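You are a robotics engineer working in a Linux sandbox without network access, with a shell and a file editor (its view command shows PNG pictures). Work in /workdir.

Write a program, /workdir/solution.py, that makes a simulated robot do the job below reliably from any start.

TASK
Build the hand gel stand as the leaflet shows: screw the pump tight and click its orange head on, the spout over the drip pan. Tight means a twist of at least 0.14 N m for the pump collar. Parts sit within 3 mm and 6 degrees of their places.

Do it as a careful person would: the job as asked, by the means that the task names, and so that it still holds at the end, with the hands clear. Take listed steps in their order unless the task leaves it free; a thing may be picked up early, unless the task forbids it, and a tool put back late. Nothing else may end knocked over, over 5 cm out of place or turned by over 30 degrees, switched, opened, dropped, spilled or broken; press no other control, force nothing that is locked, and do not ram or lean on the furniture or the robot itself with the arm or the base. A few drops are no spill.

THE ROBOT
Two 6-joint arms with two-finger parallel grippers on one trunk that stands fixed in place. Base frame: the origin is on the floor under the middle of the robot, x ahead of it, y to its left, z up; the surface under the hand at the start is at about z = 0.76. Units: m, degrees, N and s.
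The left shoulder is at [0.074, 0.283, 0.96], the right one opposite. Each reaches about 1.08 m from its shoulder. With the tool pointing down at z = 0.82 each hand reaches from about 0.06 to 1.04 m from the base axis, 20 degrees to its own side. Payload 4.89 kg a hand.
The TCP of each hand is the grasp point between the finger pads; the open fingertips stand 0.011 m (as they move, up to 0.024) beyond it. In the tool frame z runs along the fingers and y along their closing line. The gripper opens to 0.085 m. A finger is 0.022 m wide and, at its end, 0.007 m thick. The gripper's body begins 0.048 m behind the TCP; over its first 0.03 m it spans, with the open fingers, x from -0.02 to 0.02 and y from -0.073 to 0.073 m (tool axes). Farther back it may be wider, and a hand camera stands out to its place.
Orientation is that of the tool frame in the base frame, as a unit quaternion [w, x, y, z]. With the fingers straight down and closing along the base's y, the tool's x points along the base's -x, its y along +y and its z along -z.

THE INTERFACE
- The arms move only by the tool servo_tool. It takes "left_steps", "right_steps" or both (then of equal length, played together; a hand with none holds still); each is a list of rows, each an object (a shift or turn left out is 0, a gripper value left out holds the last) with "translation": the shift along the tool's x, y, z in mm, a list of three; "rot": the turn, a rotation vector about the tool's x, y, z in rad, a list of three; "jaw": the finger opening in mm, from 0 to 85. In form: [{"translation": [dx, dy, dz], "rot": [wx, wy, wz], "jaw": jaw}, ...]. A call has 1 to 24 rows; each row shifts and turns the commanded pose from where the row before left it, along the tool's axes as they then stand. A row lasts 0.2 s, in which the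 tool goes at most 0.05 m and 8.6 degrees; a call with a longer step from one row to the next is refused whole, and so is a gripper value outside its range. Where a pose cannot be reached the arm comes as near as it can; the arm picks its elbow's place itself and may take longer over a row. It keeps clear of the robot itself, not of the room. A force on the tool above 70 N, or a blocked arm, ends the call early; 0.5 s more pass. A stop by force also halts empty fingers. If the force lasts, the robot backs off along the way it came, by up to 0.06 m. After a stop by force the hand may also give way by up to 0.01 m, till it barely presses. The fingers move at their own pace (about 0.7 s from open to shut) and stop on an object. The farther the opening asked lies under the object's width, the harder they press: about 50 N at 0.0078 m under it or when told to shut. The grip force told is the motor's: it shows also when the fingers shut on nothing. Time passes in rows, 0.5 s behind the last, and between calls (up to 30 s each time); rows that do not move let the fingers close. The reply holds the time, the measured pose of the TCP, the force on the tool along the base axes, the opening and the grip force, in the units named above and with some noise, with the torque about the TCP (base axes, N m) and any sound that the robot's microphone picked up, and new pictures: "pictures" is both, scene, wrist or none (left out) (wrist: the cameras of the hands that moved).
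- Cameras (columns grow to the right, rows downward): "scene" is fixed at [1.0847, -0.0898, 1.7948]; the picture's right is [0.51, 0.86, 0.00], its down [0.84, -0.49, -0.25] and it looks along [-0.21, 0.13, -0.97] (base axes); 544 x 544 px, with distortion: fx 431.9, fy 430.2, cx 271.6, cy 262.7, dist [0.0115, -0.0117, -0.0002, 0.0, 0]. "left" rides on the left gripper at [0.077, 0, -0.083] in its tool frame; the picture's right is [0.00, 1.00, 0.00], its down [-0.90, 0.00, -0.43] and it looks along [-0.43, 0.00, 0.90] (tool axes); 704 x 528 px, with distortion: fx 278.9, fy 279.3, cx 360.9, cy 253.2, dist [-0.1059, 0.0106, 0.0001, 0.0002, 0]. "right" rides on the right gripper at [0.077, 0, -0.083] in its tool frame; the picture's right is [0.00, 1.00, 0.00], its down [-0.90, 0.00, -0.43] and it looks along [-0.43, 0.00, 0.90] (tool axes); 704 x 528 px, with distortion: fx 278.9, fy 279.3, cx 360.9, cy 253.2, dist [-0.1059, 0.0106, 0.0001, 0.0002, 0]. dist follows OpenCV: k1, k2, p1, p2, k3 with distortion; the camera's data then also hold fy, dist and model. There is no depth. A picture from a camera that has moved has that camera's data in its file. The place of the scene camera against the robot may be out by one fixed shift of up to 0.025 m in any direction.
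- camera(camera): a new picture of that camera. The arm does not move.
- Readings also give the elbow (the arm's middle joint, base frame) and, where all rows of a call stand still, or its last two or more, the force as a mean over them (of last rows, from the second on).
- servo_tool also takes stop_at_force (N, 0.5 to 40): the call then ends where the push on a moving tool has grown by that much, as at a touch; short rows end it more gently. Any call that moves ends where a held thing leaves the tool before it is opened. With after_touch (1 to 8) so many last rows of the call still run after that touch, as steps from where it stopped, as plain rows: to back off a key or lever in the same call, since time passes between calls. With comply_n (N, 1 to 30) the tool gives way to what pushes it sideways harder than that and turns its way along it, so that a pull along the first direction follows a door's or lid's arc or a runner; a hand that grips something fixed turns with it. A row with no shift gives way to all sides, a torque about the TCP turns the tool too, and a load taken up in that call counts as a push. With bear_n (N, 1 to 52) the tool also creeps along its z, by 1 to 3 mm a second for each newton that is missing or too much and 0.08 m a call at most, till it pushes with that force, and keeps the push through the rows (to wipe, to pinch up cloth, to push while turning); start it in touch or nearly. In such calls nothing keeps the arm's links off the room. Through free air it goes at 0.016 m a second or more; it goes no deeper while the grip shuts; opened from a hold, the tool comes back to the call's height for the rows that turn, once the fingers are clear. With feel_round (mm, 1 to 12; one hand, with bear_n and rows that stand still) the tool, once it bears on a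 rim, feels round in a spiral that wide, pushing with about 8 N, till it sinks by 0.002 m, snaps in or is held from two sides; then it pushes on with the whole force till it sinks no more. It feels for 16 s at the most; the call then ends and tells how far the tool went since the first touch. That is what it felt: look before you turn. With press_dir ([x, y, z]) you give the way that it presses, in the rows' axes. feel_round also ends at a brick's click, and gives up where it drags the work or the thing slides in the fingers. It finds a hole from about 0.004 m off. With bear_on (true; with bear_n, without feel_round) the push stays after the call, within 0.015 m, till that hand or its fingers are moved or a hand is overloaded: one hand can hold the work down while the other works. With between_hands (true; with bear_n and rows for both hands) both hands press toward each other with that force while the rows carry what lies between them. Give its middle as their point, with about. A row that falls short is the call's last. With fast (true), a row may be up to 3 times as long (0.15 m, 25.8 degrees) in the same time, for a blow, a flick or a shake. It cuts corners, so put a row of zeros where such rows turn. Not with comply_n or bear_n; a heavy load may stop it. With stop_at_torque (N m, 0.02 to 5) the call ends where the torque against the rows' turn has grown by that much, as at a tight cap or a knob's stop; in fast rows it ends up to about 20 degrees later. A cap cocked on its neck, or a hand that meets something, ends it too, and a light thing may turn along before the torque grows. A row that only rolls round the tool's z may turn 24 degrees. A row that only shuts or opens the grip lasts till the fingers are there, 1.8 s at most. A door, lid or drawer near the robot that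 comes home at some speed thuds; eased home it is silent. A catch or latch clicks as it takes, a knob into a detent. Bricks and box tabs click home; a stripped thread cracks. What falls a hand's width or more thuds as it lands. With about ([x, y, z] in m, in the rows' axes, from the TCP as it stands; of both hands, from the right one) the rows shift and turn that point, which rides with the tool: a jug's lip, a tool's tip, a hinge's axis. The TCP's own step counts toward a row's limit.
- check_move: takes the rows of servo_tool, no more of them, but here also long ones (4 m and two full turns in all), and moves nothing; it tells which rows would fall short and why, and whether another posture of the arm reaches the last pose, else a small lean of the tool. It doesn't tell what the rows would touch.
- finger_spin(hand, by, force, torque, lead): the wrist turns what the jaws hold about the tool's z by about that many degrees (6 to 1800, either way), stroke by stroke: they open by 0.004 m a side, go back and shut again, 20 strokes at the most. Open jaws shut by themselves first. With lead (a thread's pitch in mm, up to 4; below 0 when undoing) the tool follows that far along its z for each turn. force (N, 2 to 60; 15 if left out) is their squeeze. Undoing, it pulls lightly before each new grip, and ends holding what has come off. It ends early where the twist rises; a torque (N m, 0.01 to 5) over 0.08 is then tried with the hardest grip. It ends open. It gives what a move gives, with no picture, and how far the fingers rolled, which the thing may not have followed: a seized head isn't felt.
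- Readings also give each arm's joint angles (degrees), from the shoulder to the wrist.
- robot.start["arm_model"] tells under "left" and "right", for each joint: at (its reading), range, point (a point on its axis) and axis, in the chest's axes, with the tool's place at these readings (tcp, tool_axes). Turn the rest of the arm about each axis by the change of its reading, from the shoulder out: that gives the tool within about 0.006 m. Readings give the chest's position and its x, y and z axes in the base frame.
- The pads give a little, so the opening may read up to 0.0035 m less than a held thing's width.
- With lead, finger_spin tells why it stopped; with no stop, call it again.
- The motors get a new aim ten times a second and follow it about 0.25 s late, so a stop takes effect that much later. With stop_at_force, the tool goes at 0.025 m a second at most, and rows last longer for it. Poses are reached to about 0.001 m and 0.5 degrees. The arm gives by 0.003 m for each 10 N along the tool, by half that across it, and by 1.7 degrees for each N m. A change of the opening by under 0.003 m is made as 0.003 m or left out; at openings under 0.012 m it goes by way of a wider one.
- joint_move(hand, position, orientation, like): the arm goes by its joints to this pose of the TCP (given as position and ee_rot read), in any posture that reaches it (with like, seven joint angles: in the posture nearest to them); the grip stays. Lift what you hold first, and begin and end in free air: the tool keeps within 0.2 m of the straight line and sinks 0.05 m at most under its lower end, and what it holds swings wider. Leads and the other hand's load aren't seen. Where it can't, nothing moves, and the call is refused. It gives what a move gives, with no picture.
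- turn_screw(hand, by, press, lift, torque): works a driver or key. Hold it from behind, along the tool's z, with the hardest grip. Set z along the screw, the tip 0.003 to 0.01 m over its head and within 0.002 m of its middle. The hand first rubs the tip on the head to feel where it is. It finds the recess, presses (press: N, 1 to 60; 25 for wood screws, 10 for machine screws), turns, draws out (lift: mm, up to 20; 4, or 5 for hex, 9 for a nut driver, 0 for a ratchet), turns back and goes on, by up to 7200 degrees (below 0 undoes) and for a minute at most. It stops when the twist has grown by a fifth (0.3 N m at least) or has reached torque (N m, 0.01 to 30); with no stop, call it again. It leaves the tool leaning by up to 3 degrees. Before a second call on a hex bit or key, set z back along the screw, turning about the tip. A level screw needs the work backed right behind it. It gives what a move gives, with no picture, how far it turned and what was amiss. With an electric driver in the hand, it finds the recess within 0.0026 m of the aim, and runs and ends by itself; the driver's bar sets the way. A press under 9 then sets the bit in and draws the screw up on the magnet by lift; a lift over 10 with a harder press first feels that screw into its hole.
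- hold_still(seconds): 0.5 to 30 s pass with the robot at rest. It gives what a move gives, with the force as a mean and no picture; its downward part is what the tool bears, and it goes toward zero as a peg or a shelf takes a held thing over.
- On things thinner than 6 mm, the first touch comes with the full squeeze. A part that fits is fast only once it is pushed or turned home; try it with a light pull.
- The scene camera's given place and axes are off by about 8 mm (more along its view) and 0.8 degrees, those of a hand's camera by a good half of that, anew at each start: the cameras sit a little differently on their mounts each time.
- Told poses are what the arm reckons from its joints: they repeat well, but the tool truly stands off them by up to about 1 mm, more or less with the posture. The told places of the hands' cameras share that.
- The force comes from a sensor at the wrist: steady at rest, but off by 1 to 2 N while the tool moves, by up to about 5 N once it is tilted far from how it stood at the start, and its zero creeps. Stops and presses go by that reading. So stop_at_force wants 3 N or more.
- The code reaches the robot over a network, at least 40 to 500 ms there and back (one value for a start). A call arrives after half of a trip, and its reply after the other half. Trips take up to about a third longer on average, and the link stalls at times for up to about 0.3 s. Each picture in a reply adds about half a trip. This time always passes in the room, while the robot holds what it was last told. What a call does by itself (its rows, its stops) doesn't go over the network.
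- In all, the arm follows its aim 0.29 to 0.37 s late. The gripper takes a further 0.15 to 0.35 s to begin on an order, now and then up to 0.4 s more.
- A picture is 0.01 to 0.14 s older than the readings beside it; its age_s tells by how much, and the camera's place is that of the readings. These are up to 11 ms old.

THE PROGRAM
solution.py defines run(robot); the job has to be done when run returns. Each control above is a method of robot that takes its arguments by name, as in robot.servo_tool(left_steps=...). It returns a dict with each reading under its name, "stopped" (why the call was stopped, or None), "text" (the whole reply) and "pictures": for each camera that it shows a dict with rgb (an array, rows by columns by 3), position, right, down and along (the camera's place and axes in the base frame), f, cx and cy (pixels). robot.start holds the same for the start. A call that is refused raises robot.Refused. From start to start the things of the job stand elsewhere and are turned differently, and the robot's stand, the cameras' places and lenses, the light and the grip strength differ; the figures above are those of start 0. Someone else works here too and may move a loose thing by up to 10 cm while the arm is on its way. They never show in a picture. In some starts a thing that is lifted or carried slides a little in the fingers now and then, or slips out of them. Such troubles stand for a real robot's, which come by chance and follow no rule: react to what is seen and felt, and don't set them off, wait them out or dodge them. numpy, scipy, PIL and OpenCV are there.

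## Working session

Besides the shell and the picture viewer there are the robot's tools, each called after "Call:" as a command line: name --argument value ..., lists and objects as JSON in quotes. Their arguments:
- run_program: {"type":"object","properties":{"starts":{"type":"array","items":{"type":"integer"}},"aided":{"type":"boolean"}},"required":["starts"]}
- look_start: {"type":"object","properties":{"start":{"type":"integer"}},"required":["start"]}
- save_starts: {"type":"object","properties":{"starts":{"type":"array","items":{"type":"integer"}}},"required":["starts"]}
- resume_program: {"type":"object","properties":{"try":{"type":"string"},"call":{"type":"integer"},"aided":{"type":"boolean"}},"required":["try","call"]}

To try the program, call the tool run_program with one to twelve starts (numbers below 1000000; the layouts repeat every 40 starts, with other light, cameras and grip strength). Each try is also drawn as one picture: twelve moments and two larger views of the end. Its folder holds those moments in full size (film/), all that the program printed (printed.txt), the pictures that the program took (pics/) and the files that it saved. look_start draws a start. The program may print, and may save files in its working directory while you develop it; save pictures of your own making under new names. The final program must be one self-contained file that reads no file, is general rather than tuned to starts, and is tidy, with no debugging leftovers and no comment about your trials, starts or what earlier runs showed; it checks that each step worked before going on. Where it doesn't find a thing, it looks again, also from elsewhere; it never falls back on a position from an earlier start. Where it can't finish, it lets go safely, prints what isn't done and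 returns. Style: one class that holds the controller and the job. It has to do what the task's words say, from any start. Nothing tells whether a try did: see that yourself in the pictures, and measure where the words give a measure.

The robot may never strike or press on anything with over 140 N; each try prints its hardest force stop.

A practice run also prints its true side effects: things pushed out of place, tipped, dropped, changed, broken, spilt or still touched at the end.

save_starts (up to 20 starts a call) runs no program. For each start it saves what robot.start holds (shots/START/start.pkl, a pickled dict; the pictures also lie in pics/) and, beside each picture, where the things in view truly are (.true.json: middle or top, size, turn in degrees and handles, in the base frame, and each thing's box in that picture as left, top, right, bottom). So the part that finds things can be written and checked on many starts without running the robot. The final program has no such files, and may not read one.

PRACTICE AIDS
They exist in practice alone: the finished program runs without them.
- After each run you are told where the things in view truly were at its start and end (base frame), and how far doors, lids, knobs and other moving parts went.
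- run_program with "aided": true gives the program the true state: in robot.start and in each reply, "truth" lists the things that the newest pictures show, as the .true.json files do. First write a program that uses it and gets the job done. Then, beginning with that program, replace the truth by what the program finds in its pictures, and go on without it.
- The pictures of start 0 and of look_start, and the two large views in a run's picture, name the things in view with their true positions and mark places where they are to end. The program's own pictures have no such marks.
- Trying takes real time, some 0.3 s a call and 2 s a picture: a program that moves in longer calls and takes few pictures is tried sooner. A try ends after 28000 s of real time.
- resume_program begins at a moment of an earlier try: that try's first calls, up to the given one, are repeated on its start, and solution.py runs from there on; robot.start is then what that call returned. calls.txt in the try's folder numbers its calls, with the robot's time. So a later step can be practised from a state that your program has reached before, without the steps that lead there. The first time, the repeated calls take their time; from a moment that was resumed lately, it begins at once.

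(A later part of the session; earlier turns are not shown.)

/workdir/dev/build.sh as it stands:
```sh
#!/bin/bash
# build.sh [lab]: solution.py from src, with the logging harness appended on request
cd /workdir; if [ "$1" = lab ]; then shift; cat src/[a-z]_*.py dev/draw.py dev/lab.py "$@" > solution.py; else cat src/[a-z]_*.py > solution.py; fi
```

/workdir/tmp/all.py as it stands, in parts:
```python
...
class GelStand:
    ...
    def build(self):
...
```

```bash
cd /workdir
rm -f dev/resume.txt; dev/build.sh lab && python -c "
import importlib.util,sys
s=importlib.util.spec_from_file_location('sol','solution.py');m=importlib.util.module_from_spec(s);s.loader.exec_module(m);print('ok')" && cat dev/x1.py dev/x2.py | head -60; sed -n 1,67p dev/exlib.py | head -70
```

```text
ok
def pack(v):
    d=dict(vars(v)); d['image']=v.image.astype('u1'); d['colours']=None; d['balls']=v.balls.astype('f4'); return d
def run(robot):
    J=Lab(robot); t0=time.process_time()
    for side in SIDES: J.line(side,pose(60*Z)@J.aim[side])
    for side in SIDES: J.park(side)
    views=[]
    for side,s in SIDES.items():
        J.use(side)
        for goal in (pose((640,-130*s,1190))@DOWN, pose((700,-260*s,1170))@turn(Z,90*s)@DOWN):
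            J.travel(side,goal); views.append(J.look(side))
    b,f=find_board(views); l=find_leaflet(views,b.pose); B=b.pose
    J.things.update(board=B,foot=f.pose,leaflet=l.pose); J.unseen=970
    try:
        views=J.scan(apply(B,lattice(np.arange(-240,241,40),np.arange(-420,461,44),20)),6,330,views)
    finally:
        t=J.robot.truth
        pickle.dump(dict(views=[pack(v) for v in views],truth=t),open('survey.pkl','wb'))
        print('board',round(b.match,2),round(f.match,2),J.err('foot',f.pose),'leaflet',round(l.match,2),untwist(inv(true_leaflet(t[NAMES['leaflet']]))@l.pose) if NAMES['leaflet'] in t else None)
        print('cpu',time.process_time()-t0,'calls',J.robot.n,len(J.robot.truth),'clock',J.state['clock'])
def run(robot):
    J=Lab(robot); side='left'
    J.line(side,pose((650,200,1150))@DOWN,step=40)
    def test(tag,t,r,n,rest=3):
        A=J.tool(side); want=np.linalg.matrix_power(twist(np.r_[t,np.degrees(r)]),n)
        J.command('servo_tool',left_steps=[{'translation':list(t),'rot':list(r)}]*n+[{}]*rest)
        print(tag,'want',untwist(want),'got',untwist(inv(A)@J.tool(side)),J.state['stopped'] or '')
    O=(0,0,0)
    test('20x.26',(.26,0,0),O,20); test('20x.04',(0,.04,0),O,20); test('20x.44',(0,0,.44),O,20); test('20x.66',(0,.66,0),O,20);test('20x1.37',(1.37,-1.37,0),O,20)
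    test('20x.004',O,(.004,0,0),20); test('20x.0004',O,(0,0,.0014),20); test('20x.014',O,(0,0,.014),20); test('20x-.016',O,(0,0,-.016),20)
    test('big',(10,0,-3),(0.0234,0.0345,0.1234),8); test('big',(-10,0,3),(-0.0234,-0.0345,-0.1234),8)
    for k in range(8): test('r',O,(0,0.002,0),1)
    for k in range(8): test('t',(0,0,0.25),O,1)
    for k in range(8): test('t',(0,0.25,0),O,1)
import numpy as np, pickle, time
from scipy.spatial.transform import Rotation as Ro
def Rq(q): return Ro.from_quat([q[1],q[2],q[3],q[0]]).as_matrix()
def unit(v): v=np.array(v,float); return v/np.linalg.norm(v)
def frame(z,x):
    z=unit(z); x=np.array(x,float); x=unit(x-z*(x@z)); return np.c_[x,np.cross(z,x),z]
CAMP=np.array([0.077,0,-0.083]); CAMA=unit([-0.43,0,0.903]); CAMD=unit([-0.903,0,-0.43])
CAMR=np.c_[[0,1,0],CAMD,CAMA]
def view(eye,target,down):
    a=unit(np.array(target)-np.array(eye)); d=np.array(down,float); d=unit(d-a*(a@d))
    R=np.c_[np.cross(d,a),d,a]@CAMR.T
    return np.array(eye)-R@CAMP,R
class X:
    def __init__(s,robot): s.r=robot; s.st=robot.start; s.shots=[]
    def pose(s,h): return np.array(s.st[h+'_position']),Rq(s.st[h+'_ee_rot'])
    def rows(s,h,p,R,jaw=None,step=0.045):
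        p0,R0=s.pose(h); w=Ro.from_matrix(R0.T@R).as_rotvec()
        n=max(1,int(np.ceil(max(np.linalg.norm(p-p0)/step,np.linalg.norm(w)/0.145))))
        rows=[]
        for i in range(n):
            Ri=R0@Ro.from_rotvec(w*i/n).as_matrix()
            r={'translation':(Ri.T@(p-p0)/n*1000).tolist(),'rot':(w/n).tolist()}
            if jaw is not None: r['jaw']=jaw
            rows.append(r)
        return rows
    def go(s,h,p,R=None,jaw=None,step=0.045,**kw):
        p=np.array(p,float)
        if R is None: R=s.pose(h)[1]
        rows=s.rows(h,p,R,jaw,step)
        for i in range(0,len(rows),24):
            s.st=s.r.servo_tool(**{h+'_steps':rows[i:i+24]},**kw)
        p1,R1=s.pose(h)
        print('go',h,p.round(4),'err',((p1-p)*1000).round(1),np.degrees(Ro.from_matrix(R1.T@R).magnitude()).round(2),s.st['stopped'],s.st[h+'_joint angles'],'t',s.st['clock'])
        return s.st
    def shot(s,c,tag=''):
        r=s.r.camera(camera=c); p=r['pictures'][c]; s.shots.append(dict(p,tag=tag,cam=c,st={k:v for k,v in s.st.items() if k not in('pictures','text')},truth=r.get('truth'))); return r
    def save(s,n='shots.pkl'): pickle.dump(s.shots,open(n,'wb'))
import sys; sys.path.insert(0,'/workdir/dev')
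from kin import ik, ok
def handpts(p,R):
    P=[[0,y,z] for y in(-.05,.05) for z in(0.012,-.02,-.05)]+[[0,y,z] for y in(-.06,0,.06) for z in(-.07,-.11)]+[[0,0,z] for z in(-.15,-.2,-.25)]+[[0.077,0,-.083],[0.07,0,-.11]]
    return p+np.array(P)@R.T
def clear(p,R,things,m=0.03):
    P=handpts(p,R)
    if P[:,2].min()<0.77+m: return False
    for t in things:
        if 'size' not in t or t['name']=='green parts board': continue
        c=np.array(t['centre']); top=t['foot_top_z'][1]
        if t['tilt']>30: r=np.linalg.norm(t['size'])/2; d=np.maximum(np.hypot(*(P-c)[:,:2].T)-r,0)
        else:
            a=np.radians(t['yaw']); Q=(P-c)[:,:2]@np.array([[np.cos(a),-np.sin(a)],[np.sin(a),np.cos(a)]])
            d=np.linalg.norm(np.maximum(abs(Q)-np.array(t['size'][:2])/2,0),axis=1)
        if np.hypot(d,np.maximum(P[:,2]-top,0)).min()<m: return False
    return True
def hop(x,h,p,R,z=1.12):
    p0,R0=x.pose(h)
    rows=[]
    def lift(p,R):
        for zz in np.arange(z,p[2],-0.02):
            if ok(h,np.r_[p[:2],zz],R): return np.r_[p[:2],zz]
        return p
    x.go(h,lift(p0,R0),R0)
    q0=ik(h,*x.pose(h)); q1=ik(h,p,R)
    if abs(q0[5]-q1[5])>150:
        pm=(lift(p0,R0)+lift(p,R))/2; pm[0]=min(pm[0],0.75); x.go(h,pm,np.diag([-1,1,-1.]))
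    x.go(h,lift(p,R),R); x.go(h,p,R)
    x.st=x.r.servo_tool(**{h+'_steps':[{}]*2})
```

Call:
run_program --starts '[16]' --aided true

```text
start 16: the program ran to its end; ended at 1218 s after 493 calls; force stops 0; side effects: none; picture: runs/034_start16/film.png
truly, at the start (base frame, m): drip pan middle [0.563, 0.221, 0.781], turned -76.0 degrees; drip grid middle [0.774, 0.229, 0.785], turned -19.0 degrees; square post middle [0.805, 0.13, 0.866], turned -90.0 degrees; bottle cradle middle [0.674, 0.129, 0.786], turned 108.0 degrees; spacer sleeve middle [0.795, 0.337, 0.788], turned 3.0 degrees; empty refill bottle middle [0.714, -0.152, 0.826], turned 134.0 degrees; neck ring middle [0.597, -0.284, 0.781], turned 145.0 degrees; hand gel sign middle [0.844, -0.285, 0.816], turned 18.0 degrees; pump collar middle [0.889, -0.133, 0.777], turned -96.0 degrees; pump head middle [0.507, -0.171, 0.769], turned -83.0 degrees; wet wipe pack middle [0.602, 0.509, 0.836], turned -7.0 degrees; gel stand foot middle [0.693, -0.02, 0.783], turned -90.0 degrees; green parts board middle [0.71, -0.02, 0.808], turned -90.0 degrees; wet wipe pack middle [0.708, 0.462, 0.785], turned -4.0 degrees; wet wipe pack middle [0.692, 0.565, 0.876], turned -87.0 degrees; wet wipe pack middle [0.434, 0.488, 0.785], turned -40.0 degrees
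truly, at the end (base frame, m): drip pan middle [0.642, -0.02, 0.798], turned -90.0 degrees; drip grid middle [0.642, -0.021, 0.806], turned 90.0 degrees; square post middle [0.76, -0.02, 0.871], turned -91.0 degrees; bottle cradle middle [0.725, -0.02, 0.81], turned -91.0 degrees; spacer sleeve middle [0.76, -0.02, 0.853], turned -91.0 degrees; empty refill bottle middle [0.704, -0.02, 0.85], turned 179.0 degrees; neck ring middle [0.728, -0.02, 0.891], turned -90.0 degrees; hand gel sign middle [0.76, -0.02, 0.989], turned 89.0 degrees; pump collar middle [0.704, -0.02, 0.871], turned 154.0 degrees; pump head middle [0.686, -0.019, 0.931], turned -91.0 degrees; travel wipe sachet middle [0.453, 0.538, 0.815], turned -78.0 degrees; wet wipe pack middle [0.602, 0.509, 0.836], turned -7.0 degrees; wet wipe pack middle [0.434, 0.488, 0.785], turned -40.0 degrees; wet wipe pack middle [0.597, 0.648, 0.834], turned -165.0 degrees; wet wipe pack middle [0.514, 0.559, 0.785], turned -37.0 degrees; wet wipe pack middle [0.692, 0.565, 0.876], turned -87.0 degrees
truly, parts that move: kitchen scale tare button slides from 0 (shut) to 2 (open) mm: -0 at the start, -0 to -0 on the way, -0 at the end
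head right 0.76/427 [ 525.1 -169.6  759.8] moved 0.9 tilt 0.2 err[ 0.5 -0.6 -0.1]
[425 1080]   leg head right final w 28.4 cost 13 tilt 0>0 last 0.79/208 all 0.77 [ 0.1 -0.1 -0.1  0.1 -0.   0.2]
[430 1091]   hold head gap 28.8/17 | 0.66/202 [ 0.1 -0.3  0.  -0.6 -0.5 -0.2] | 0.66/202 [ 0.4 -0.3 -0.1 -0.5 -1.  -0.3] err[ 0.   0.2 -1.2]
[434 1097]   hold head gap 28.8/18 | 0.71/204 [ 0.1  0.   0.  -0.3 -0.1 -0.1] | 0.70/206 [ 0.2 -0.  -0.4 -0.3  0.6 -0.1] err[ 0.2 -0.2 -0.4]
[434 1097]   measure 2 | foot 0.75/518 [ 0.1 -0.7 -0. ] err[-0.  -0.2  0.3] | pump 0.73/420 [ 0.7 -0.9  0.5  0.   0.   0. ] err[ 0.3 -0.2 -0.7]
[436 1100]   hold head gap 28.8/18 | 0.70/200 [-0.  -0.1 -0.  -0.1 -0.2 -0.1] | 0.70/201 [-0.1 -0.1 -0.  -0.1 -0.1 -0.1] err[-0.2 -0.5 -1.4]
[436 1100]   measure 3 | foot 0.76/796 [-0.1  0.2 -0.1] err[ 0.1 -0.3  0.3] | pump 0.74/518 [ 0.9 -1.1  0.5 -0.1  0.   0.1] err[ 0.3 -0.1 -0.7]
[438 1105]   lower head aside [0. 0.] h 8.6 off [ 0.1 -0.2] F [-0.1  0.6  0.5] stop
[447 1119] HEARD snap
[450 1124]   press limit 31 sunk 8.5
[457 1137]   measure 2 | foot 0.71/516 [ 0.4 -0.3 -0. ] err[-0.3  0.1  0.3] | head 0.84/416 [ 0.4 -0.   0.3  0.5 -0.  -0.7] err[-0.2 -0.4 -1.2]
[457 1137] CHECK head True [0.5 0.3 0.8]
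head: fitted
[457 1137] MARK sign
[464 1154]   locate sign right 0.80/1156 [ 843.9 -285.6  771. ] moved 0.7 tilt 0.1 err[-0.1 -0.6 -0.6]
[467 1162]   leg sign right final w 5.0 cost 9 tilt 0>0 last 0.86/520 all 0.81 [-0.2  0.1  0.1 -0.   0.3 -0.2]
[472 1172]   hold sign gap 4.8/34 | 0.69/360 [-0.  -0.1  0.2 -0.3  0.2  0.1] | 0.69/358 [-1.1  0.   1.9 -0.2  0.5  0.1] err[-0.2  0.3  0.3]
[477 1180]   hold sign gap 4.8/34 | 0.71/353 [-0.   0.2  0.1  0.2 -0.1 -0.2] | 0.71/355 [-0.3  0.3  1.   0.3 -0.2  0. ] err[-0.  -0.3 -0. ]
[477 1180]   measure 2 | foot 0.87/372 [0.3 0.5 0.1] err[-0.6 -0.6  0.3] | post 0.83/191 [-0.7  0.7 -0.9  0.3  0.1  0. ] err[-0.2 -0.8 -1.6]
[479 1182]   hold sign gap 4.8/34 | 0.70/356 [-0.1  0.1 -0.2 -0.2 -0.1 -0.3] | 0.76/350 [ 0.6  0.3 -0.7  0.1 -0.6  0.1] err[ 0.3  0.3 -0.7]
[479 1182]   measure 3 | foot 0.85/582 [-0.2  0.2  0. ] err[-0.5 -0.9  0.4] | post 0.84/209 [-0.8  0.9 -1.2  0.4  0.2 -0.3] err[-0.  -0.9 -1.9]
[484 1195]   lower sign aside [0. 0.] h 0.3 off [-0.1 -0.2] F [-0.1  0.4  1.2] stop
[491 1211]   measure 2 | foot 0.83/225 [-0.  -0.2 -0.1] err[-0.5 -0.6  0.4] | sign 0.80/1079 [-0.5  0.2 -0.1 -0.   0.5 -0.4] err[-0.2 -0.6 -0.7]
[491 1211] CHECK sign True [ 0.3 -0.1  0.6]
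sign: fitted
The stand is built.
cpu 80
```

View /workdir/runs/034_start16/film.png

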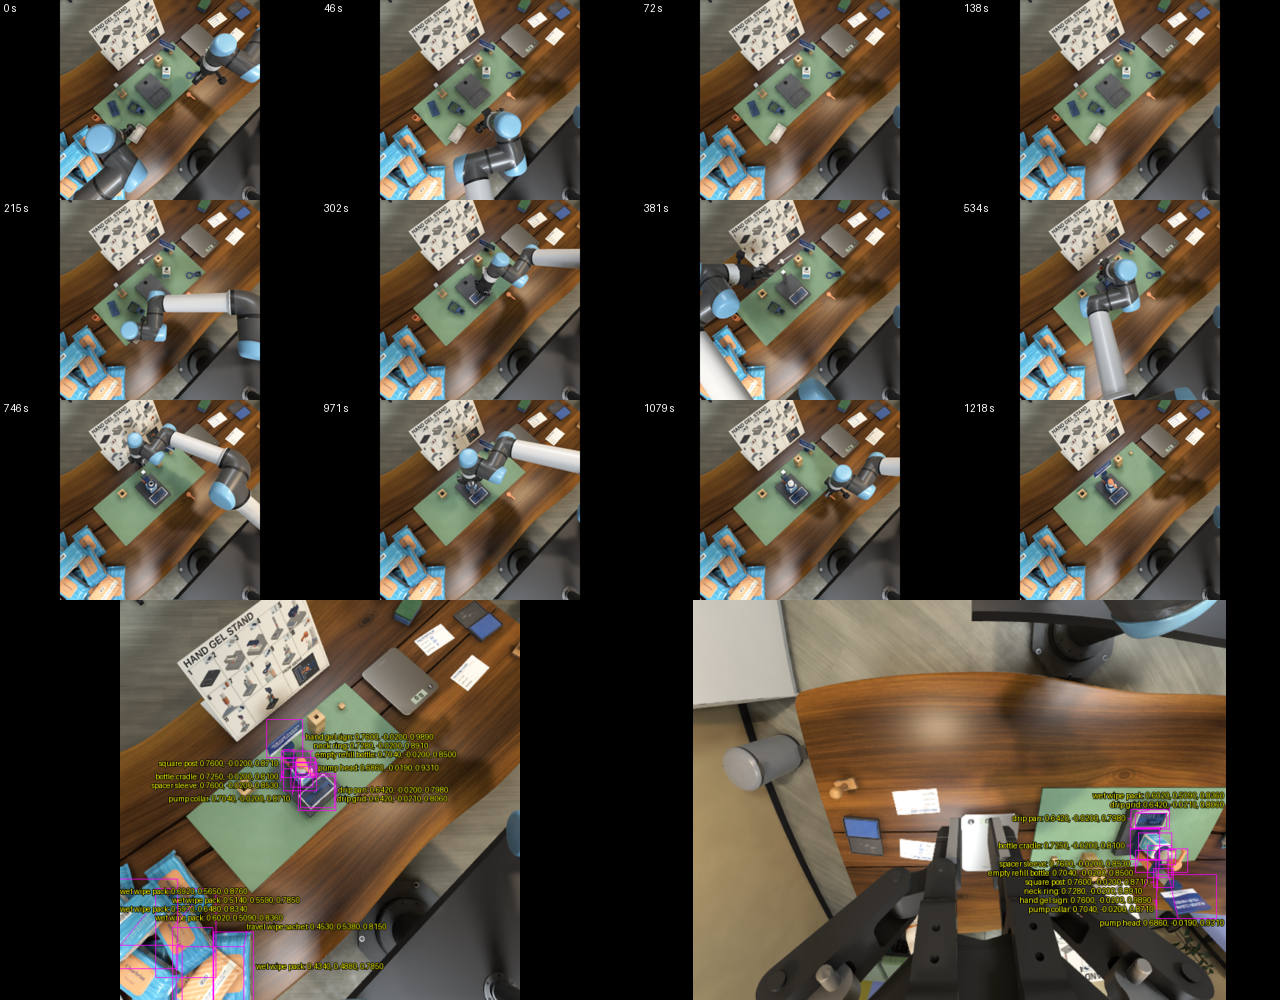

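```bash
cd /workdir && cp solution.py tmp/sol_034.py && head -c 17000 runs/034_start16/printed.txt | cut -c1-230
```

```text
[60 184] survey {'left': [0.9, 0.1, -1.4, 0.0, 0.1, -0.4], 'right': [-5.1, -0.6, -5.9, 0.0, 0.0, 0.3]} err[-0.5 -0.4  0.4]
[60 184] MARK surveyed
[60 184] early []
[60 184] MARK pan
[64 196]   locate pan right 0.89/1317 [562.8 220.7 771. ] moved 1.2 tilt 0.0 err[-0.2 -0.3  0.2]
[68 207]   leg pan right final w 55.8 cost 12 tilt 0>0 last 0.87/660 all 0.89 [ 0.  -0.   0.1 -0.  -0.   0. ]
[73 218]   hold pan gap 55.9/17 | 0.82/669 [-0.2  0.3 -0.3 -0.1 -0.1 -0.1] | 0.82/669 [-0.1  0.3 -0.6 -0.1 -0.1 -0.1] err[-0.7  0.5 -0. ]
[77 224]   hold pan gap 55.9/17 | 0.84/668 [ 0.3  0.1  0.1  0.  -0.  -0.1] | 0.84/668 [ 0.7  0.  -0.1  0.  -0.  -0.1] err[-0.6 -0.1 -0.7]
[77 224]   measure 2 | foot 0.81/1167 [-0.   0.   0.1] err[-0.5 -0.5  0.4]
[79 226]   hold pan gap 55.9/18 | 0.84/669 [-0.   0.2 -0.2  0.  -0.   0. ] | 0.84/670 [ 0.2  0.2 -0.6  0.  -0.   0. ] err[-0.4  0.1 -0.5]
[79 226]   measure 3 | foot 0.77/1582 [ 0.  -0.1 -0.1] err[-0.5 -0.4  0.4]
[82 234]   lower pan aside [0. 0.] h 0.3 off [ 0.4 -0.3] F [-0.2 -0.3  0.6] stop
[88 245]   measure 2 | foot 0.86/753 [-0.5 -0.2 -0. ] err[-0.  -0.2  0.5] | pan 0.84/1218 [-0.4  0.3 -0.1 -0.1  0.4 -0.1] err[ 0.3 -0.5  0.3]
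[88 245] CHECK pan True [ 0.4 -0.1  0.5]
pan: fitted
[88 245] MARK grid
[92 256]   review low ['bottle 0.60/199']
[92 256]   locate grid right 0.76/2246 [773.8 228.4 770.7] moved 0.5 tilt 0.4 err[-0.2 -0.5 -0. ]
[96 268]   leg grid right final w 4.0 cost 13 tilt 30>30 last 0.78/957 all 0.77 [ 0.1  0.1 -0.2  0.2 -0.1  0. ]
[101 278]   hold grid gap 4.8/34 | 0.69/720 [ 0.1 -0.1  0.   0.3 -0.2 -0.1] | 0.68/701 [ 0.  -0.2  0.   0.1 -0.2  0. ] err[-0.1  0.4 -0.6]
[106 287]   hold grid gap 4.8/34 | 0.60/716 [-0.   0.3 -0.  -0.8 -0.4  0.1] | 0.72/703 [ 0.1  0.6 -0.6 -0.3 -0.   0.3] err[-0.1 -0.4 -0.8]
[106 287]   measure 2 | foot 0.69/486 [0.1 0.2 0.1] err[-0.1 -0.5  0.4] | pan 0.81/921 [ 0.1  0.8  0.9 -0.1  0.  -0.3] err[-0.3 -1.4  1.1]
[108 289]   hold grid gap 4.8/34 | 0.70/702 [ 0.  -0.2  0.   0.2  0.  -0.1] | 0.70/703 [ 0.  -0.2  0.1  0.2 -0.  -0.1] err[ 0.1 -0.3  0.1]
[108 289]   measure 3 | foot 0.86/906 [ 0.3  0.2 -0.1] err[-0.5 -0.6  0.5] | pan 0.85/1067 [-0.3  0.7  0.4 -0.1  0.  -0.2] err[-0.1 -1.3  0.7]
[114 304]   lower grid aside [0. 0.] h 0.0 off [0.2 0.1] F [-0.5 -0.4  2.6] stop
[120 316]   measure 2 | foot 0.89/761 [-0.4 -0.4  0. ] err[-0.  -0.2  0.5] | grid 0.68/1927 [ 0.5  0.9 -0.  -0.2 -0.  -0.1] err[-0.5 -0.1  0.4]
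[120 316] CHECK grid True [ 1.  -0.   0.2]
grid: fitted
[120 316] MARK post
[125 331]   locate post left 0.77/672 [804.7 129.7 771.9] moved 1.0 tilt 0.1 err[-0.2 -0.1  0.9]
[129 341]   leg post left final w 19.8 cost 10 tilt 0>0 last 0.82/134 all 0.81 [ 0.  -0.1  0.6 -0.1 -0.  -0.2]
[134 352]   hold post gap 19.9/18 | 0.74/151 [-0.  -0.1  0.  -0.3  0.2 -0.1] | 0.80/158 [ 0.3 -0.1  0.9 -0.4  0.  -0.3] err[-0.7  0.2  1. ]
[138 357]   hold post gap 19.9/17 | 0.79/140 [-0.4  0.  -0.1  0.5  0.6 -0.1] | 0.76/175 [ 1.   0.7  1.   1.  -0.3  0.2] err[-1.5 -0.5  1.6]
[138 357]   measure 2 | foot 0.85/595 [ 0.5  0.  -0. ] err[-0.5 -0.2  0.5]
[140 359]   hold post gap 19.9/17 | 0.59/147 [-0.   0.4  0.  -0.2 -0.5  0.2] | 0.80/166 [ 0.8  0.8  1.2  0.3 -0.9  0.2] err[-1.2 -0.   0.8]
[140 359]   measure 3 | foot 0.82/880 [ 0.1  0.1 -0. ] err[-0.6 -0.3  0.5]
[145 371]   lower post aside [0. 0.] h 0.8 off [ 0.6 -0.8] F [-0.5 -1.2  0.5] stop
[153 391]   measure 2 | foot 0.87/592 [-0.3 -0.1  0. ] err[-0.3 -0.2  0.4] | post 0.82/736 [-0.2  0.1  1.3  0.  -0.1  0.8] err[ 0.1 -0.1  0.6]
[153 391] CHECK post True [0.3 1.3 0.8]
post: fitted
[153 391] MARK cradle
[158 404]   locate cradle left 0.88/1176 [640.7 118.1 770.8] moved 0.5 tilt 0.2 err[-0.6  0.  -0.4]
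[162 413]   leg cradle left final w 2.8 cost 13 tilt 0>0 last 0.85/610 all 0.87 [-0.  -0.2  0.1 -0.   0.   0. ]
[167 423]   hold cradle gap 3.1/32 | 0.88/495 [-0.1  0.1 -0.   0.3 -0.4  0.2] | 0.88/495 [-0.2  0.1 -0.   0.3 -0.4  0.2] err[-0.1 -0.4 -0.5]
[172 434]   hold cradle gap 3.1/32 | 0.92/501 [-0.1  0.2 -0.1 -0.5  0.2 -0.1] | 0.92/500 [-0.1  0.2 -0.1 -0.5  0.2 -0.1] err[-0.8  0.9  0.1]
[172 434]   measure 2 | foot 0.82/486 [ 0.3  0.4 -0.1] err[-0.6 -0.5  0.5] | post 0.75/330 [-0.2 -0.5 -0.1  0.   0.2  0.4] err[-0.5 -0.  -0.7]
[174 436]   hold cradle gap 3.1/33 | 0.88/498 [ 0.1  0.2  0.1  0.2 -0.1  0.2] | 0.89/499 [ 0.1  0.2  0.4  0.3 -0.1  0.2] err[-0.7  0.5 -0.4]
[174 436]   measure 3 | foot 0.79/777 [ 0.   0.2 -0. ] err[-0.6 -0.7  0.5] | post 0.74/445 [-0.1 -0.7 -0.4  0.   0.1  0.2] err[-0.6  0.  -1. ]
[180 461]   lower cradle aside [0. 0.] h 0.3 off [ 0.1 -0.3] F [0.7 0.8 0.4] stop
[188 479]   measure 2 | foot 0.86/462 [ 0.  -0.6  0. ] err[-0.6 -0.1  0.5] | cradle 0.84/1057 [ 0.1  0.5 -0.1  0.1 -0.1  0.4] err[-0.2  0.1 -0.4]
[188 479] CHECK cradle True [ 0.7 -0.   0.4]
cradle: fitted
[188 479] MARK sleeve
[194 493]   locate sleeve left 0.89/455 [794.7 337.  760.2] moved 0.5 tilt 0.2 err[-0.4 -0.   0.1]
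[198 504]   leg sleeve left final w 27.4 cost 15 tilt 30>30 last 0.88/185 all 0.89 [-0.2 -0.   0.1 -0.   0.   0.1]
[203 515]   hold sleeve gap 27.6/17 | 0.83/170 [-0.2  0.3 -0.2 -0.4 -0.3 -0.1] | 0.83/171 [-0.1  0.3 -0.7 -0.3 -0.3 -0. ] err[-0.7  0.1  0.1]
[207 522]   hold sleeve gap 27.6/18 | 0.82/173 [0.  0.2 0.  0.3 0.8 0.1] | 0.82/171 [-0.1  0.2  0.3  0.2  0.8  0.1] err[-0.9  0.3  0.2]
[207 522]   measure 2 | foot 0.89/182 [0.  0.2 0. ] err[-0.6 -0.3  0.5] | post 0.83/434 [-0.8  0.1 -0.3  0.2  0.1 -0.7] err[ 0.  -0.2 -0.9]
[209 524]   hold sleeve gap 27.6/17 | 0.84/170 [-0.1  0.  -0.1  0.3 -0.1  0.3] | 0.84/170 [-0.3  0.   0.   0.3 -0.1  0.3] err[-0.3  0.2 -0.1]
[209 524]   measure 3 | foot 0.89/289 [0.  0.2 0.1] err[-0.7 -0.6  0.4] | post 0.80/583 [-0.8 -0.  -0.3  0.2  0.1 -0.7] err[-0.1 -0.2 -1. ]
[217 549]   lower sleeve aside [0. 0.] h 1.0 off [-0.7 -0.4] F [ 0.4 -1.8  3.4] stop
[224 565]   measure 2 | foot 0.91/451 [-0.2 -0.3 -0. ] err[-0.5 -0.2  0.4] | sleeve 0.83/408 [-0.2  0.3  0.6  0.5 -0.5 -0.1] err[ 0.  -0.2  0.1]
[224 565] CHECK sleeve True [0.4 0.6 0.6]
sleeve: fitted
[224 565] MARK bottle
[228 575]   locate bottle left 0.79/1241 [ 713.8 -151.8  770.7] moved 0.8 tilt 0.2 err[-0.4  0.2  1.2]
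[231 581]   leg bottle left final w 48.0 cost 10 tilt 15>15 last 0.81/476 all 0.79 [-0.1 -0.   0.1  0.1  0.1  0.1]
[236 592]   hold bottle gap 48.0/18 | 0.74/515 [-0.3  0.2 -0.2  0.1 -0.1  0. ] | 0.74/516 [-0.3  0.2 -0.3  0.1 -0.1 -0. ] err[0.1 0.2 1.3]
[240 599]   hold bottle gap 48.0/18 | 0.75/518 [-0.2  0.3 -0.1 -0.1  0.1 -0.1] | 0.75/518 [-0.2  0.3 -0.2 -0.1  0.1 -0.1] err[-0.1  0.2  1.3]
[240 599]   measure 2 | foot 0.89/577 [ 0.2  0.1 -0. ] err[-0.7 -0.3  0.4] | cradle 0.75/787 [-0.3  0.2  0.1  0.4  0.2  0.4] err[ 0.1  0.3 -0.4]
[242 602]   hold bottle gap 48.0/18 | 0.78/518 [-0.   0.  -0.   0.1  0.1  0.1] | 0.78/518 [ 0.   0.  -0.1  0.1  0.1  0.1] err[-0.4  1.   1.4]
[242 602]   measure 3 | foot 0.92/861 [-0.  -0.1 -0. ] err[-0.7 -0.2  0.5] | cradle 0.75/983 [-0.1  0.1  0.1  0.4  0.1  0.6] err[-0.   0.5 -0.4]
[246 614]   lower bottle aside [0. 0.] h 0.8 off [ 0.6 -0.2] F [ 0.3 -1.2  1.7] stop
[252 626]   measure 2 | foot 0.88/541 [-0.   0.3 -0. ] err[-0.6 -0.4  0.4] | bottle 0.85/1044 [-0.2  0.7  0.4  0.1  0.1  0.5] err[-0.4 -0.1  1.3]
[252 626] CHECK bottle True [0.7 0.4 0.5]
bottle: fitted
[252 626] MARK ring
[256 635]   locate ring left 0.90/946 [ 577.8 -309.9  771.6] moved 1.6 tilt 0.3 err[-0.4  0.8  0.4]
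[259 640]   leg ring left final w 29.6 cost 16 tilt 30>30 last 0.88/444 all 0.90 [-0.  -0.1 -0.1  0.   0.1 -0. ]
[264 651]   hold ring gap 30.0/18 | 0.86/402 [ 0.2  0.2  0.1  0.9 -0.2  0. ] | 0.86/402 [ 0.2  0.2  0.3  0.9 -0.2  0. ] err[-0.3 -0.4  0.1]
[268 659]   hold ring gap 30.0/18 | 0.85/404 [0.4 0.3 0.2 0.  0.4 0.2] | 0.85/405 [0.5 0.3 0.3 0.  0.4 0.2] err[-0.9  0.9 -0.3]
[268 659]   measure 2 | foot 0.90/177 [-0.3 -0.2  0. ] err[-0.4 -0.3  0.4] | post 0.73/398 [-0.1  0.5 -0.1  0.4 -0.   0.1] err[-0.1 -0.1 -0.8] | bottle 0.74/483 [ 1.2  0.6  0.  -0.  -0.6  0.6] err[-1.   0.1  1. ]
[270 661]   hold ring gap 30.0/17 | 0.84/408 [ 0.2  0.2  0.1 -0.1 -0.  -0. ] | 0.84/410 [ 0.3  0.2  0.1 -0.1 -0.  -0. ] err[-0.2  0.5 -0.3]
[270 661]   measure 3 | foot 0.87/295 [ 0.2 -0.   0. ] err[-0.6 -0.3  0.4] | post 0.75/441 [-0.   0.4 -0.4  0.4 -0.2  0.6] err[-0.2 -0.1 -1. ] | bottle 0.77/865 [ 0.6  0.6 -0.4 -0.  -0.4  0.6] err[-0.8  0.1  0.6]
[279 686]   lower ring aside [0. 0.] h 0.4 off [-0.5 -0.1] F [ 0.8 -1.6  2.8] stop
[285 699]   measure 2 | foot 0.88/590 [0.2 0.  0. ] err[-0.8 -0.4  0.4] | ring 0.78/667 [-0.2  0.   0.5 -0.2  0.6  0.8] err[-0.3  0.1  0.1]
[285 699] CHECK ring True [0.5 0.2 1. ]
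ring: fitted
[285 699] MARK pump
[294 726]   locate pump right 0.80/525 [ 890.5 -114.3  776. ] moved 0.7 tilt 89.8 err[-0.6 -0.6 -1. ]
[298 740]   leg pump right STAGE [ 642.9 -286.8  787.5] up [-0.  1.  0.] w 10.0 cost 25 tilt 4>0 last 0.86/278 all 0.83 [ 0.   0.   0.  -0.1  0.  -0. ]
[303 750]   hold pump gap 9.6/21 | 0.73/264 [-0.5  0.3 -0.  -0.4  0.3 -0.2] | 0.65/260 [ 1.8  0.2 -3.4 -0.2 -3.   0.3] err[ 0.2 -0.4 -0.8]
[306 759]   hold pump gap 9.6/23 | 0.79/267 [-0.6 -0.3 -0.1  0.3 -0.5  0.3] | 0.72/265 [ 0.8 -0.3 -3.1  0.3 -4.8  0.4] err[ 0.7 -0.6 -1.2]
[310 770] MARK pump
[315 781]   locate pump right 0.72/527 [ 647.5 -285.3  787. ] moved 4.2 tilt 89.1 err[-0.6  0.2 -0.3]
[318 790]   leg pump right final w 33.8 cost 15 tilt 44>45 last 0.83/281 all 0.76 [ 0.   0.   0.1 -0.  -0.1 -0. ]
[323 800]   hold pump gap 33.6/17 | 0.83/293 [-0.2 -0.1 -0.   0.4  0.  -0.2] | 0.84/292 [-0.6 -0.1  0.6  0.4  0.1 -0.2] err[-0.3 -0.3 -0.7]
[327 808]   hold pump gap 33.6/17 | 0.73/282 [ 0.5  0.1  0.2 -0.1 -0.6  0. ] | 0.82/275 [ 0.3  0.1  0.5 -0.1  1.9  0. ] err[-1.  -0.3 -0.7]
[327 808]   measure 2 | foot 0.93/159 [-0.4  0.4 -0.1] err[-0.4 -0.6  0.3] | bottle 0.79/914 [-0.4  0.8  0.2  0.1  0.1  0.5] err[-0.1 -0.4  1.1]
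[329 810]   hold pump gap 33.6/17 | 0.83/284 [-0.1 -0.1  0.  -0.   0.2  0.1] | 0.82/286 [-0.3 -0.1  0.3 -0.   0.2  0.1] err[-0.7  0.1 -0.7]
[329 810]   measure 3 | foot 0.93/246 [ 0.  -0.1  0.1] err[-0.5 -0.6  0.3] | bottle 0.79/1468 [-0.5  0.9  0.2  0.1  0.2  0.6] err[-0.  -0.4  1.1]
[336 832]   lower pump aside [0. 0.] h 1.0 off [-0.5  0.4] F [0.7 2.2 0.4] stop
[343 849]   measure 2 | foot 0.92/596 [ 0.1 -0.5  0. ] err[-0.6 -0.1  0.3] | pump 0.75/440 [-0.5  0.9  0.6  0.  -0.2  0. ] err[-0.1  0.  -0.6]
[343 849] CHECK pump True [1.  0.6 0.2]
[410 1047]   tighten True steps 13 M 0.21 zero -0.03 F [-0.1  3.5  0.6] grip 18.2
[417 1062]   measure 2 | foot 0.88/518 [-0.7  0.8 -0. ] err[ 0.1 -0.8  0.4] | pump 0.76/447 [ 1.  -1.4 -0.2  0.1  0.3  0. ] err[ 0.2 -0.5 -1.3]
[417 1062] CHECK pump True [ 1.6 -0.2  0.3]
pump: fitted
[417 1062] MARK head
[421 1071]   locate head right 0.76/427 [ 525.1 -169.6  759.8] moved 0.9 tilt 0.2 err[ 0.5 -0.6 -0.1]
[425 1080]   leg head right final w 28.4 cost 13 tilt 0>0 last 0.79/208 all 0.77 [ 0.1 -0.1 -0.1  0.1 -0.   0.2]
[430 1091]   hold head gap 28.8/17 | 0.66/202 [ 0.1 -0.3  0.  -0.6 -0.5 -0.2] | 0.66/202 [ 0.4 -0.3 -0.1 -0.5 -1.  -0.3] err[ 0.   0.2 -1.2]
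[434 1097]   hold head gap 28.8/18 | 0.71/204 [ 0.1  0.   0.  -0.3 -0.1 -0.1] | 0.70/206 [ 0.2 -0.  -0.4 -0.3  0.6 -0.1] err[ 0.2 -0.2 -0.4]
[434 1097]   measure 2 | foot 0.75/518 [ 0.1 -0.7 -0. ] err[-0.  -0.2  0.3] | pump 0.73/420 [ 0.7 -0.9  0.5  0.   0.   0. ] err[ 0.3 -0.2 -0.7]
[436 1100]   hold head gap 28.8/18 | 0.70/200 [-0.  -0.1 -0.  -0.1 -0.2 -0.1] | 0.70/201 [-0.1 -0.1 -0.  -0.1 -0.1 -0.1] err[-0.2 -0.5 -1.4]
[436 1100]   measure 3 | foot 0.76/796 [-0.1  0.2 -0.1] err[ 0.1 -0.3  0.3] | pump 0.74/518 [ 0.9 -1.1  0.5 -0.1  0.   0.1] err[ 0.3 -0.1 -0.7]
[438 1105]   lower head aside [0. 0.] h 8.6 off [ 0.1 -0.2] F [-0.1  0.6  0.5] stop
[447 1119] HEARD snap
[450 1124]   press limit 31 sunk 8.5
[457 1137]   measure 2 | foot 0.71/516 [ 0.4 -0.3 -0. ] err[-0.3  0.1  0.3] | head 0.84/416 [ 0.4 -0.   0.3  0.5 -0.  -0.7] err[-0.2 -0.4 -1.2]
[457 1137] CHECK head True [0.5 0.3 0.8]
head: fitted
[457 1137] MARK sign
[464 1154]   locate sign right 0.80/1156 [ 843.9 -285.6  771. ] moved 0.7 tilt 0.1 err[-0.1 -0.6 -0.6]
[467 1162]   leg sign right final w 5.0 cost 9 tilt 0>0 last 0.86/520 all 0.81 [-0.2  0.1  0.1 -0.   0.3 -0.2]
[472 1172]   hold sign gap 4.8/34 | 0.69/360 [-0.  -0.1  0.2 -0.3  0.2  0.1] | 0.69/358 [-1.1  0.   1.9 -0.2  0.5  0.1] err[-0.2  0.3  0.3]
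[477 1180]   hold sign gap 4.8/34 | 0.71/353 [-0.   0.2  0.1  0.2 -0.1 -0.2] | 0.71/355 [-0.3  0.3  1.   0.3 -0.2  0. ] err[-0.  -0.3 -0. ]
[477 1180]   measure 2 | foot 0.87/372 [0.3 0.5 0.1] err[-0.6 -0.6  0.3] | post 0.83/191 [-0.7  0.7 -0.9  0.3  0.1  0. ] err[-0.2 -0.8 -1.6]
[479 1182]   hold sign gap 4.8/34 | 0.70/356 [-0.1  0.1 -0.2 -0.2 -0.1 -0.3] | 0.76/350 [ 0.6  0.3 -0.7  0.1 -0.6  0.1] err[ 0.3  0.3 -0.7]
[479 1182]   measure 3 | foot 0.85/582 [-0.2  0.2  0. ] err[-0.5 -0.9  0.4] | post 0.84/209 [-0.8  0.9 -1.2  0.4  0.2 -0.3] err[-0.  -0.9 -1.9]
[484 1195]   lower sign aside [0. 0.] h 0.3 off [-0.1 -0.2] F [-0.1  0.4  1.2] stop
[491 1211]   measure 2 | foot 0.83/225 [-0.  -0.2 -0.1] err[-0.5 -0.6  0.4] | sign 0.80/1079 [-0.5  0.2 -0.1 -0.   0.5 -0.4] err[-0.2 -0.6 -0.7]
[491 1211] CHECK sign True [ 0.3 -0.1  0.6]
sign: fitted
The stand is built.
cpu 80
```

```bash
cd /workdir && ls -la --time-style=full-iso runs/034_start16 | head -30; du -sh runs/034_start16 runs; df -h /workdir | tail -1; ls runs/034_start16/pics | wc -l; grep -c . runs/034_start16/calls.txt; head -5 runs/034_start16/calls.txt
```

```text
total 41460
drwxr-xr-x  5 agent agent    4096 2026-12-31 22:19:27.035240433 +0000 .
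drwxr-xr-x 71 agent agent    4096 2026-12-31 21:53:38.675175125 +0000 ..
-rw-r--r--  1 agent agent   10821 1970-01-01 00:00:00.000000000 +0000 calls.txt
-rw-r--r--  1 agent agent 4222271 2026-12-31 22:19:05.371239519 +0000 dbg0.png
-rw-r--r--  1 agent agent 2319431 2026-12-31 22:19:05.435239521 +0000 dbg1.png
drwxr-xr-x  2 agent agent    4096 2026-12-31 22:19:26.975240430 +0000 film
-rw-r--r--  1 agent agent 1323043 1970-01-01 00:00:00.000000000 +0000 film.png
drwxr-xr-x  2 agent agent   12288 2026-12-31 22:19:00.746127681 +0000 pics
-rw-r--r--  1 agent agent   13181 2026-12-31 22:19:05.435239521 +0000 printed.txt
-rw-r--r--  1 agent agent   98503 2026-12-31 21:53:38.681998556 +0000 solution.py
-rw-r--r--  1 agent agent 3127795 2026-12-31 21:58:56.643619970 +0000 state_120.pkl
-rw-r--r--  1 agent agent 3127414 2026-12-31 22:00:09.679148779 +0000 state_153.pkl
-rw-r--r--  1 agent agent 3127417 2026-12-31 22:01:49.495195827 +0000 state_188.pkl
-rw-r--r--  1 agent agent 3127422 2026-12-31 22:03:26.297801382 +0000 state_224.pkl
-rw-r--r--  1 agent agent 3127433 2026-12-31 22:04:34.580781611 +0000 state_252.pkl
-rw-r--r--  1 agent agent 3127442 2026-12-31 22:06:03.376308183 +0000 state_285.pkl
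-rw-r--r--  1 agent agent 3127869 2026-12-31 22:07:13.700961783 +0000 state_310.pkl
-rw-r--r--  1 agent agent 3127830 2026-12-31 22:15:51.789231118 +0000 state_417.pkl
-rw-r--r--  1 agent agent 3127841 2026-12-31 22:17:45.062029387 +0000 state_457.pkl
-rw-r--r--  1 agent agent 3127128 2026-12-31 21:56:53.748418099 +0000 state_60.pkl
-rw-r--r--  1 agent agent 3127792 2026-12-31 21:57:48.683948832 +0000 state_88.pkl
drwxr-xr-x  2 agent agent    4096 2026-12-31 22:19:00.779239325 +0000 views
120M	runs/034_start16
1.9G	runs
/dev/vda        252G  3.6G   78G   5% /
244
493
1 4.0 s servo_tool
2 6.2 s servo_tool
3 9.5 s servo_tool
4 11.8 s servo_tool
5 11.8 s camera
```

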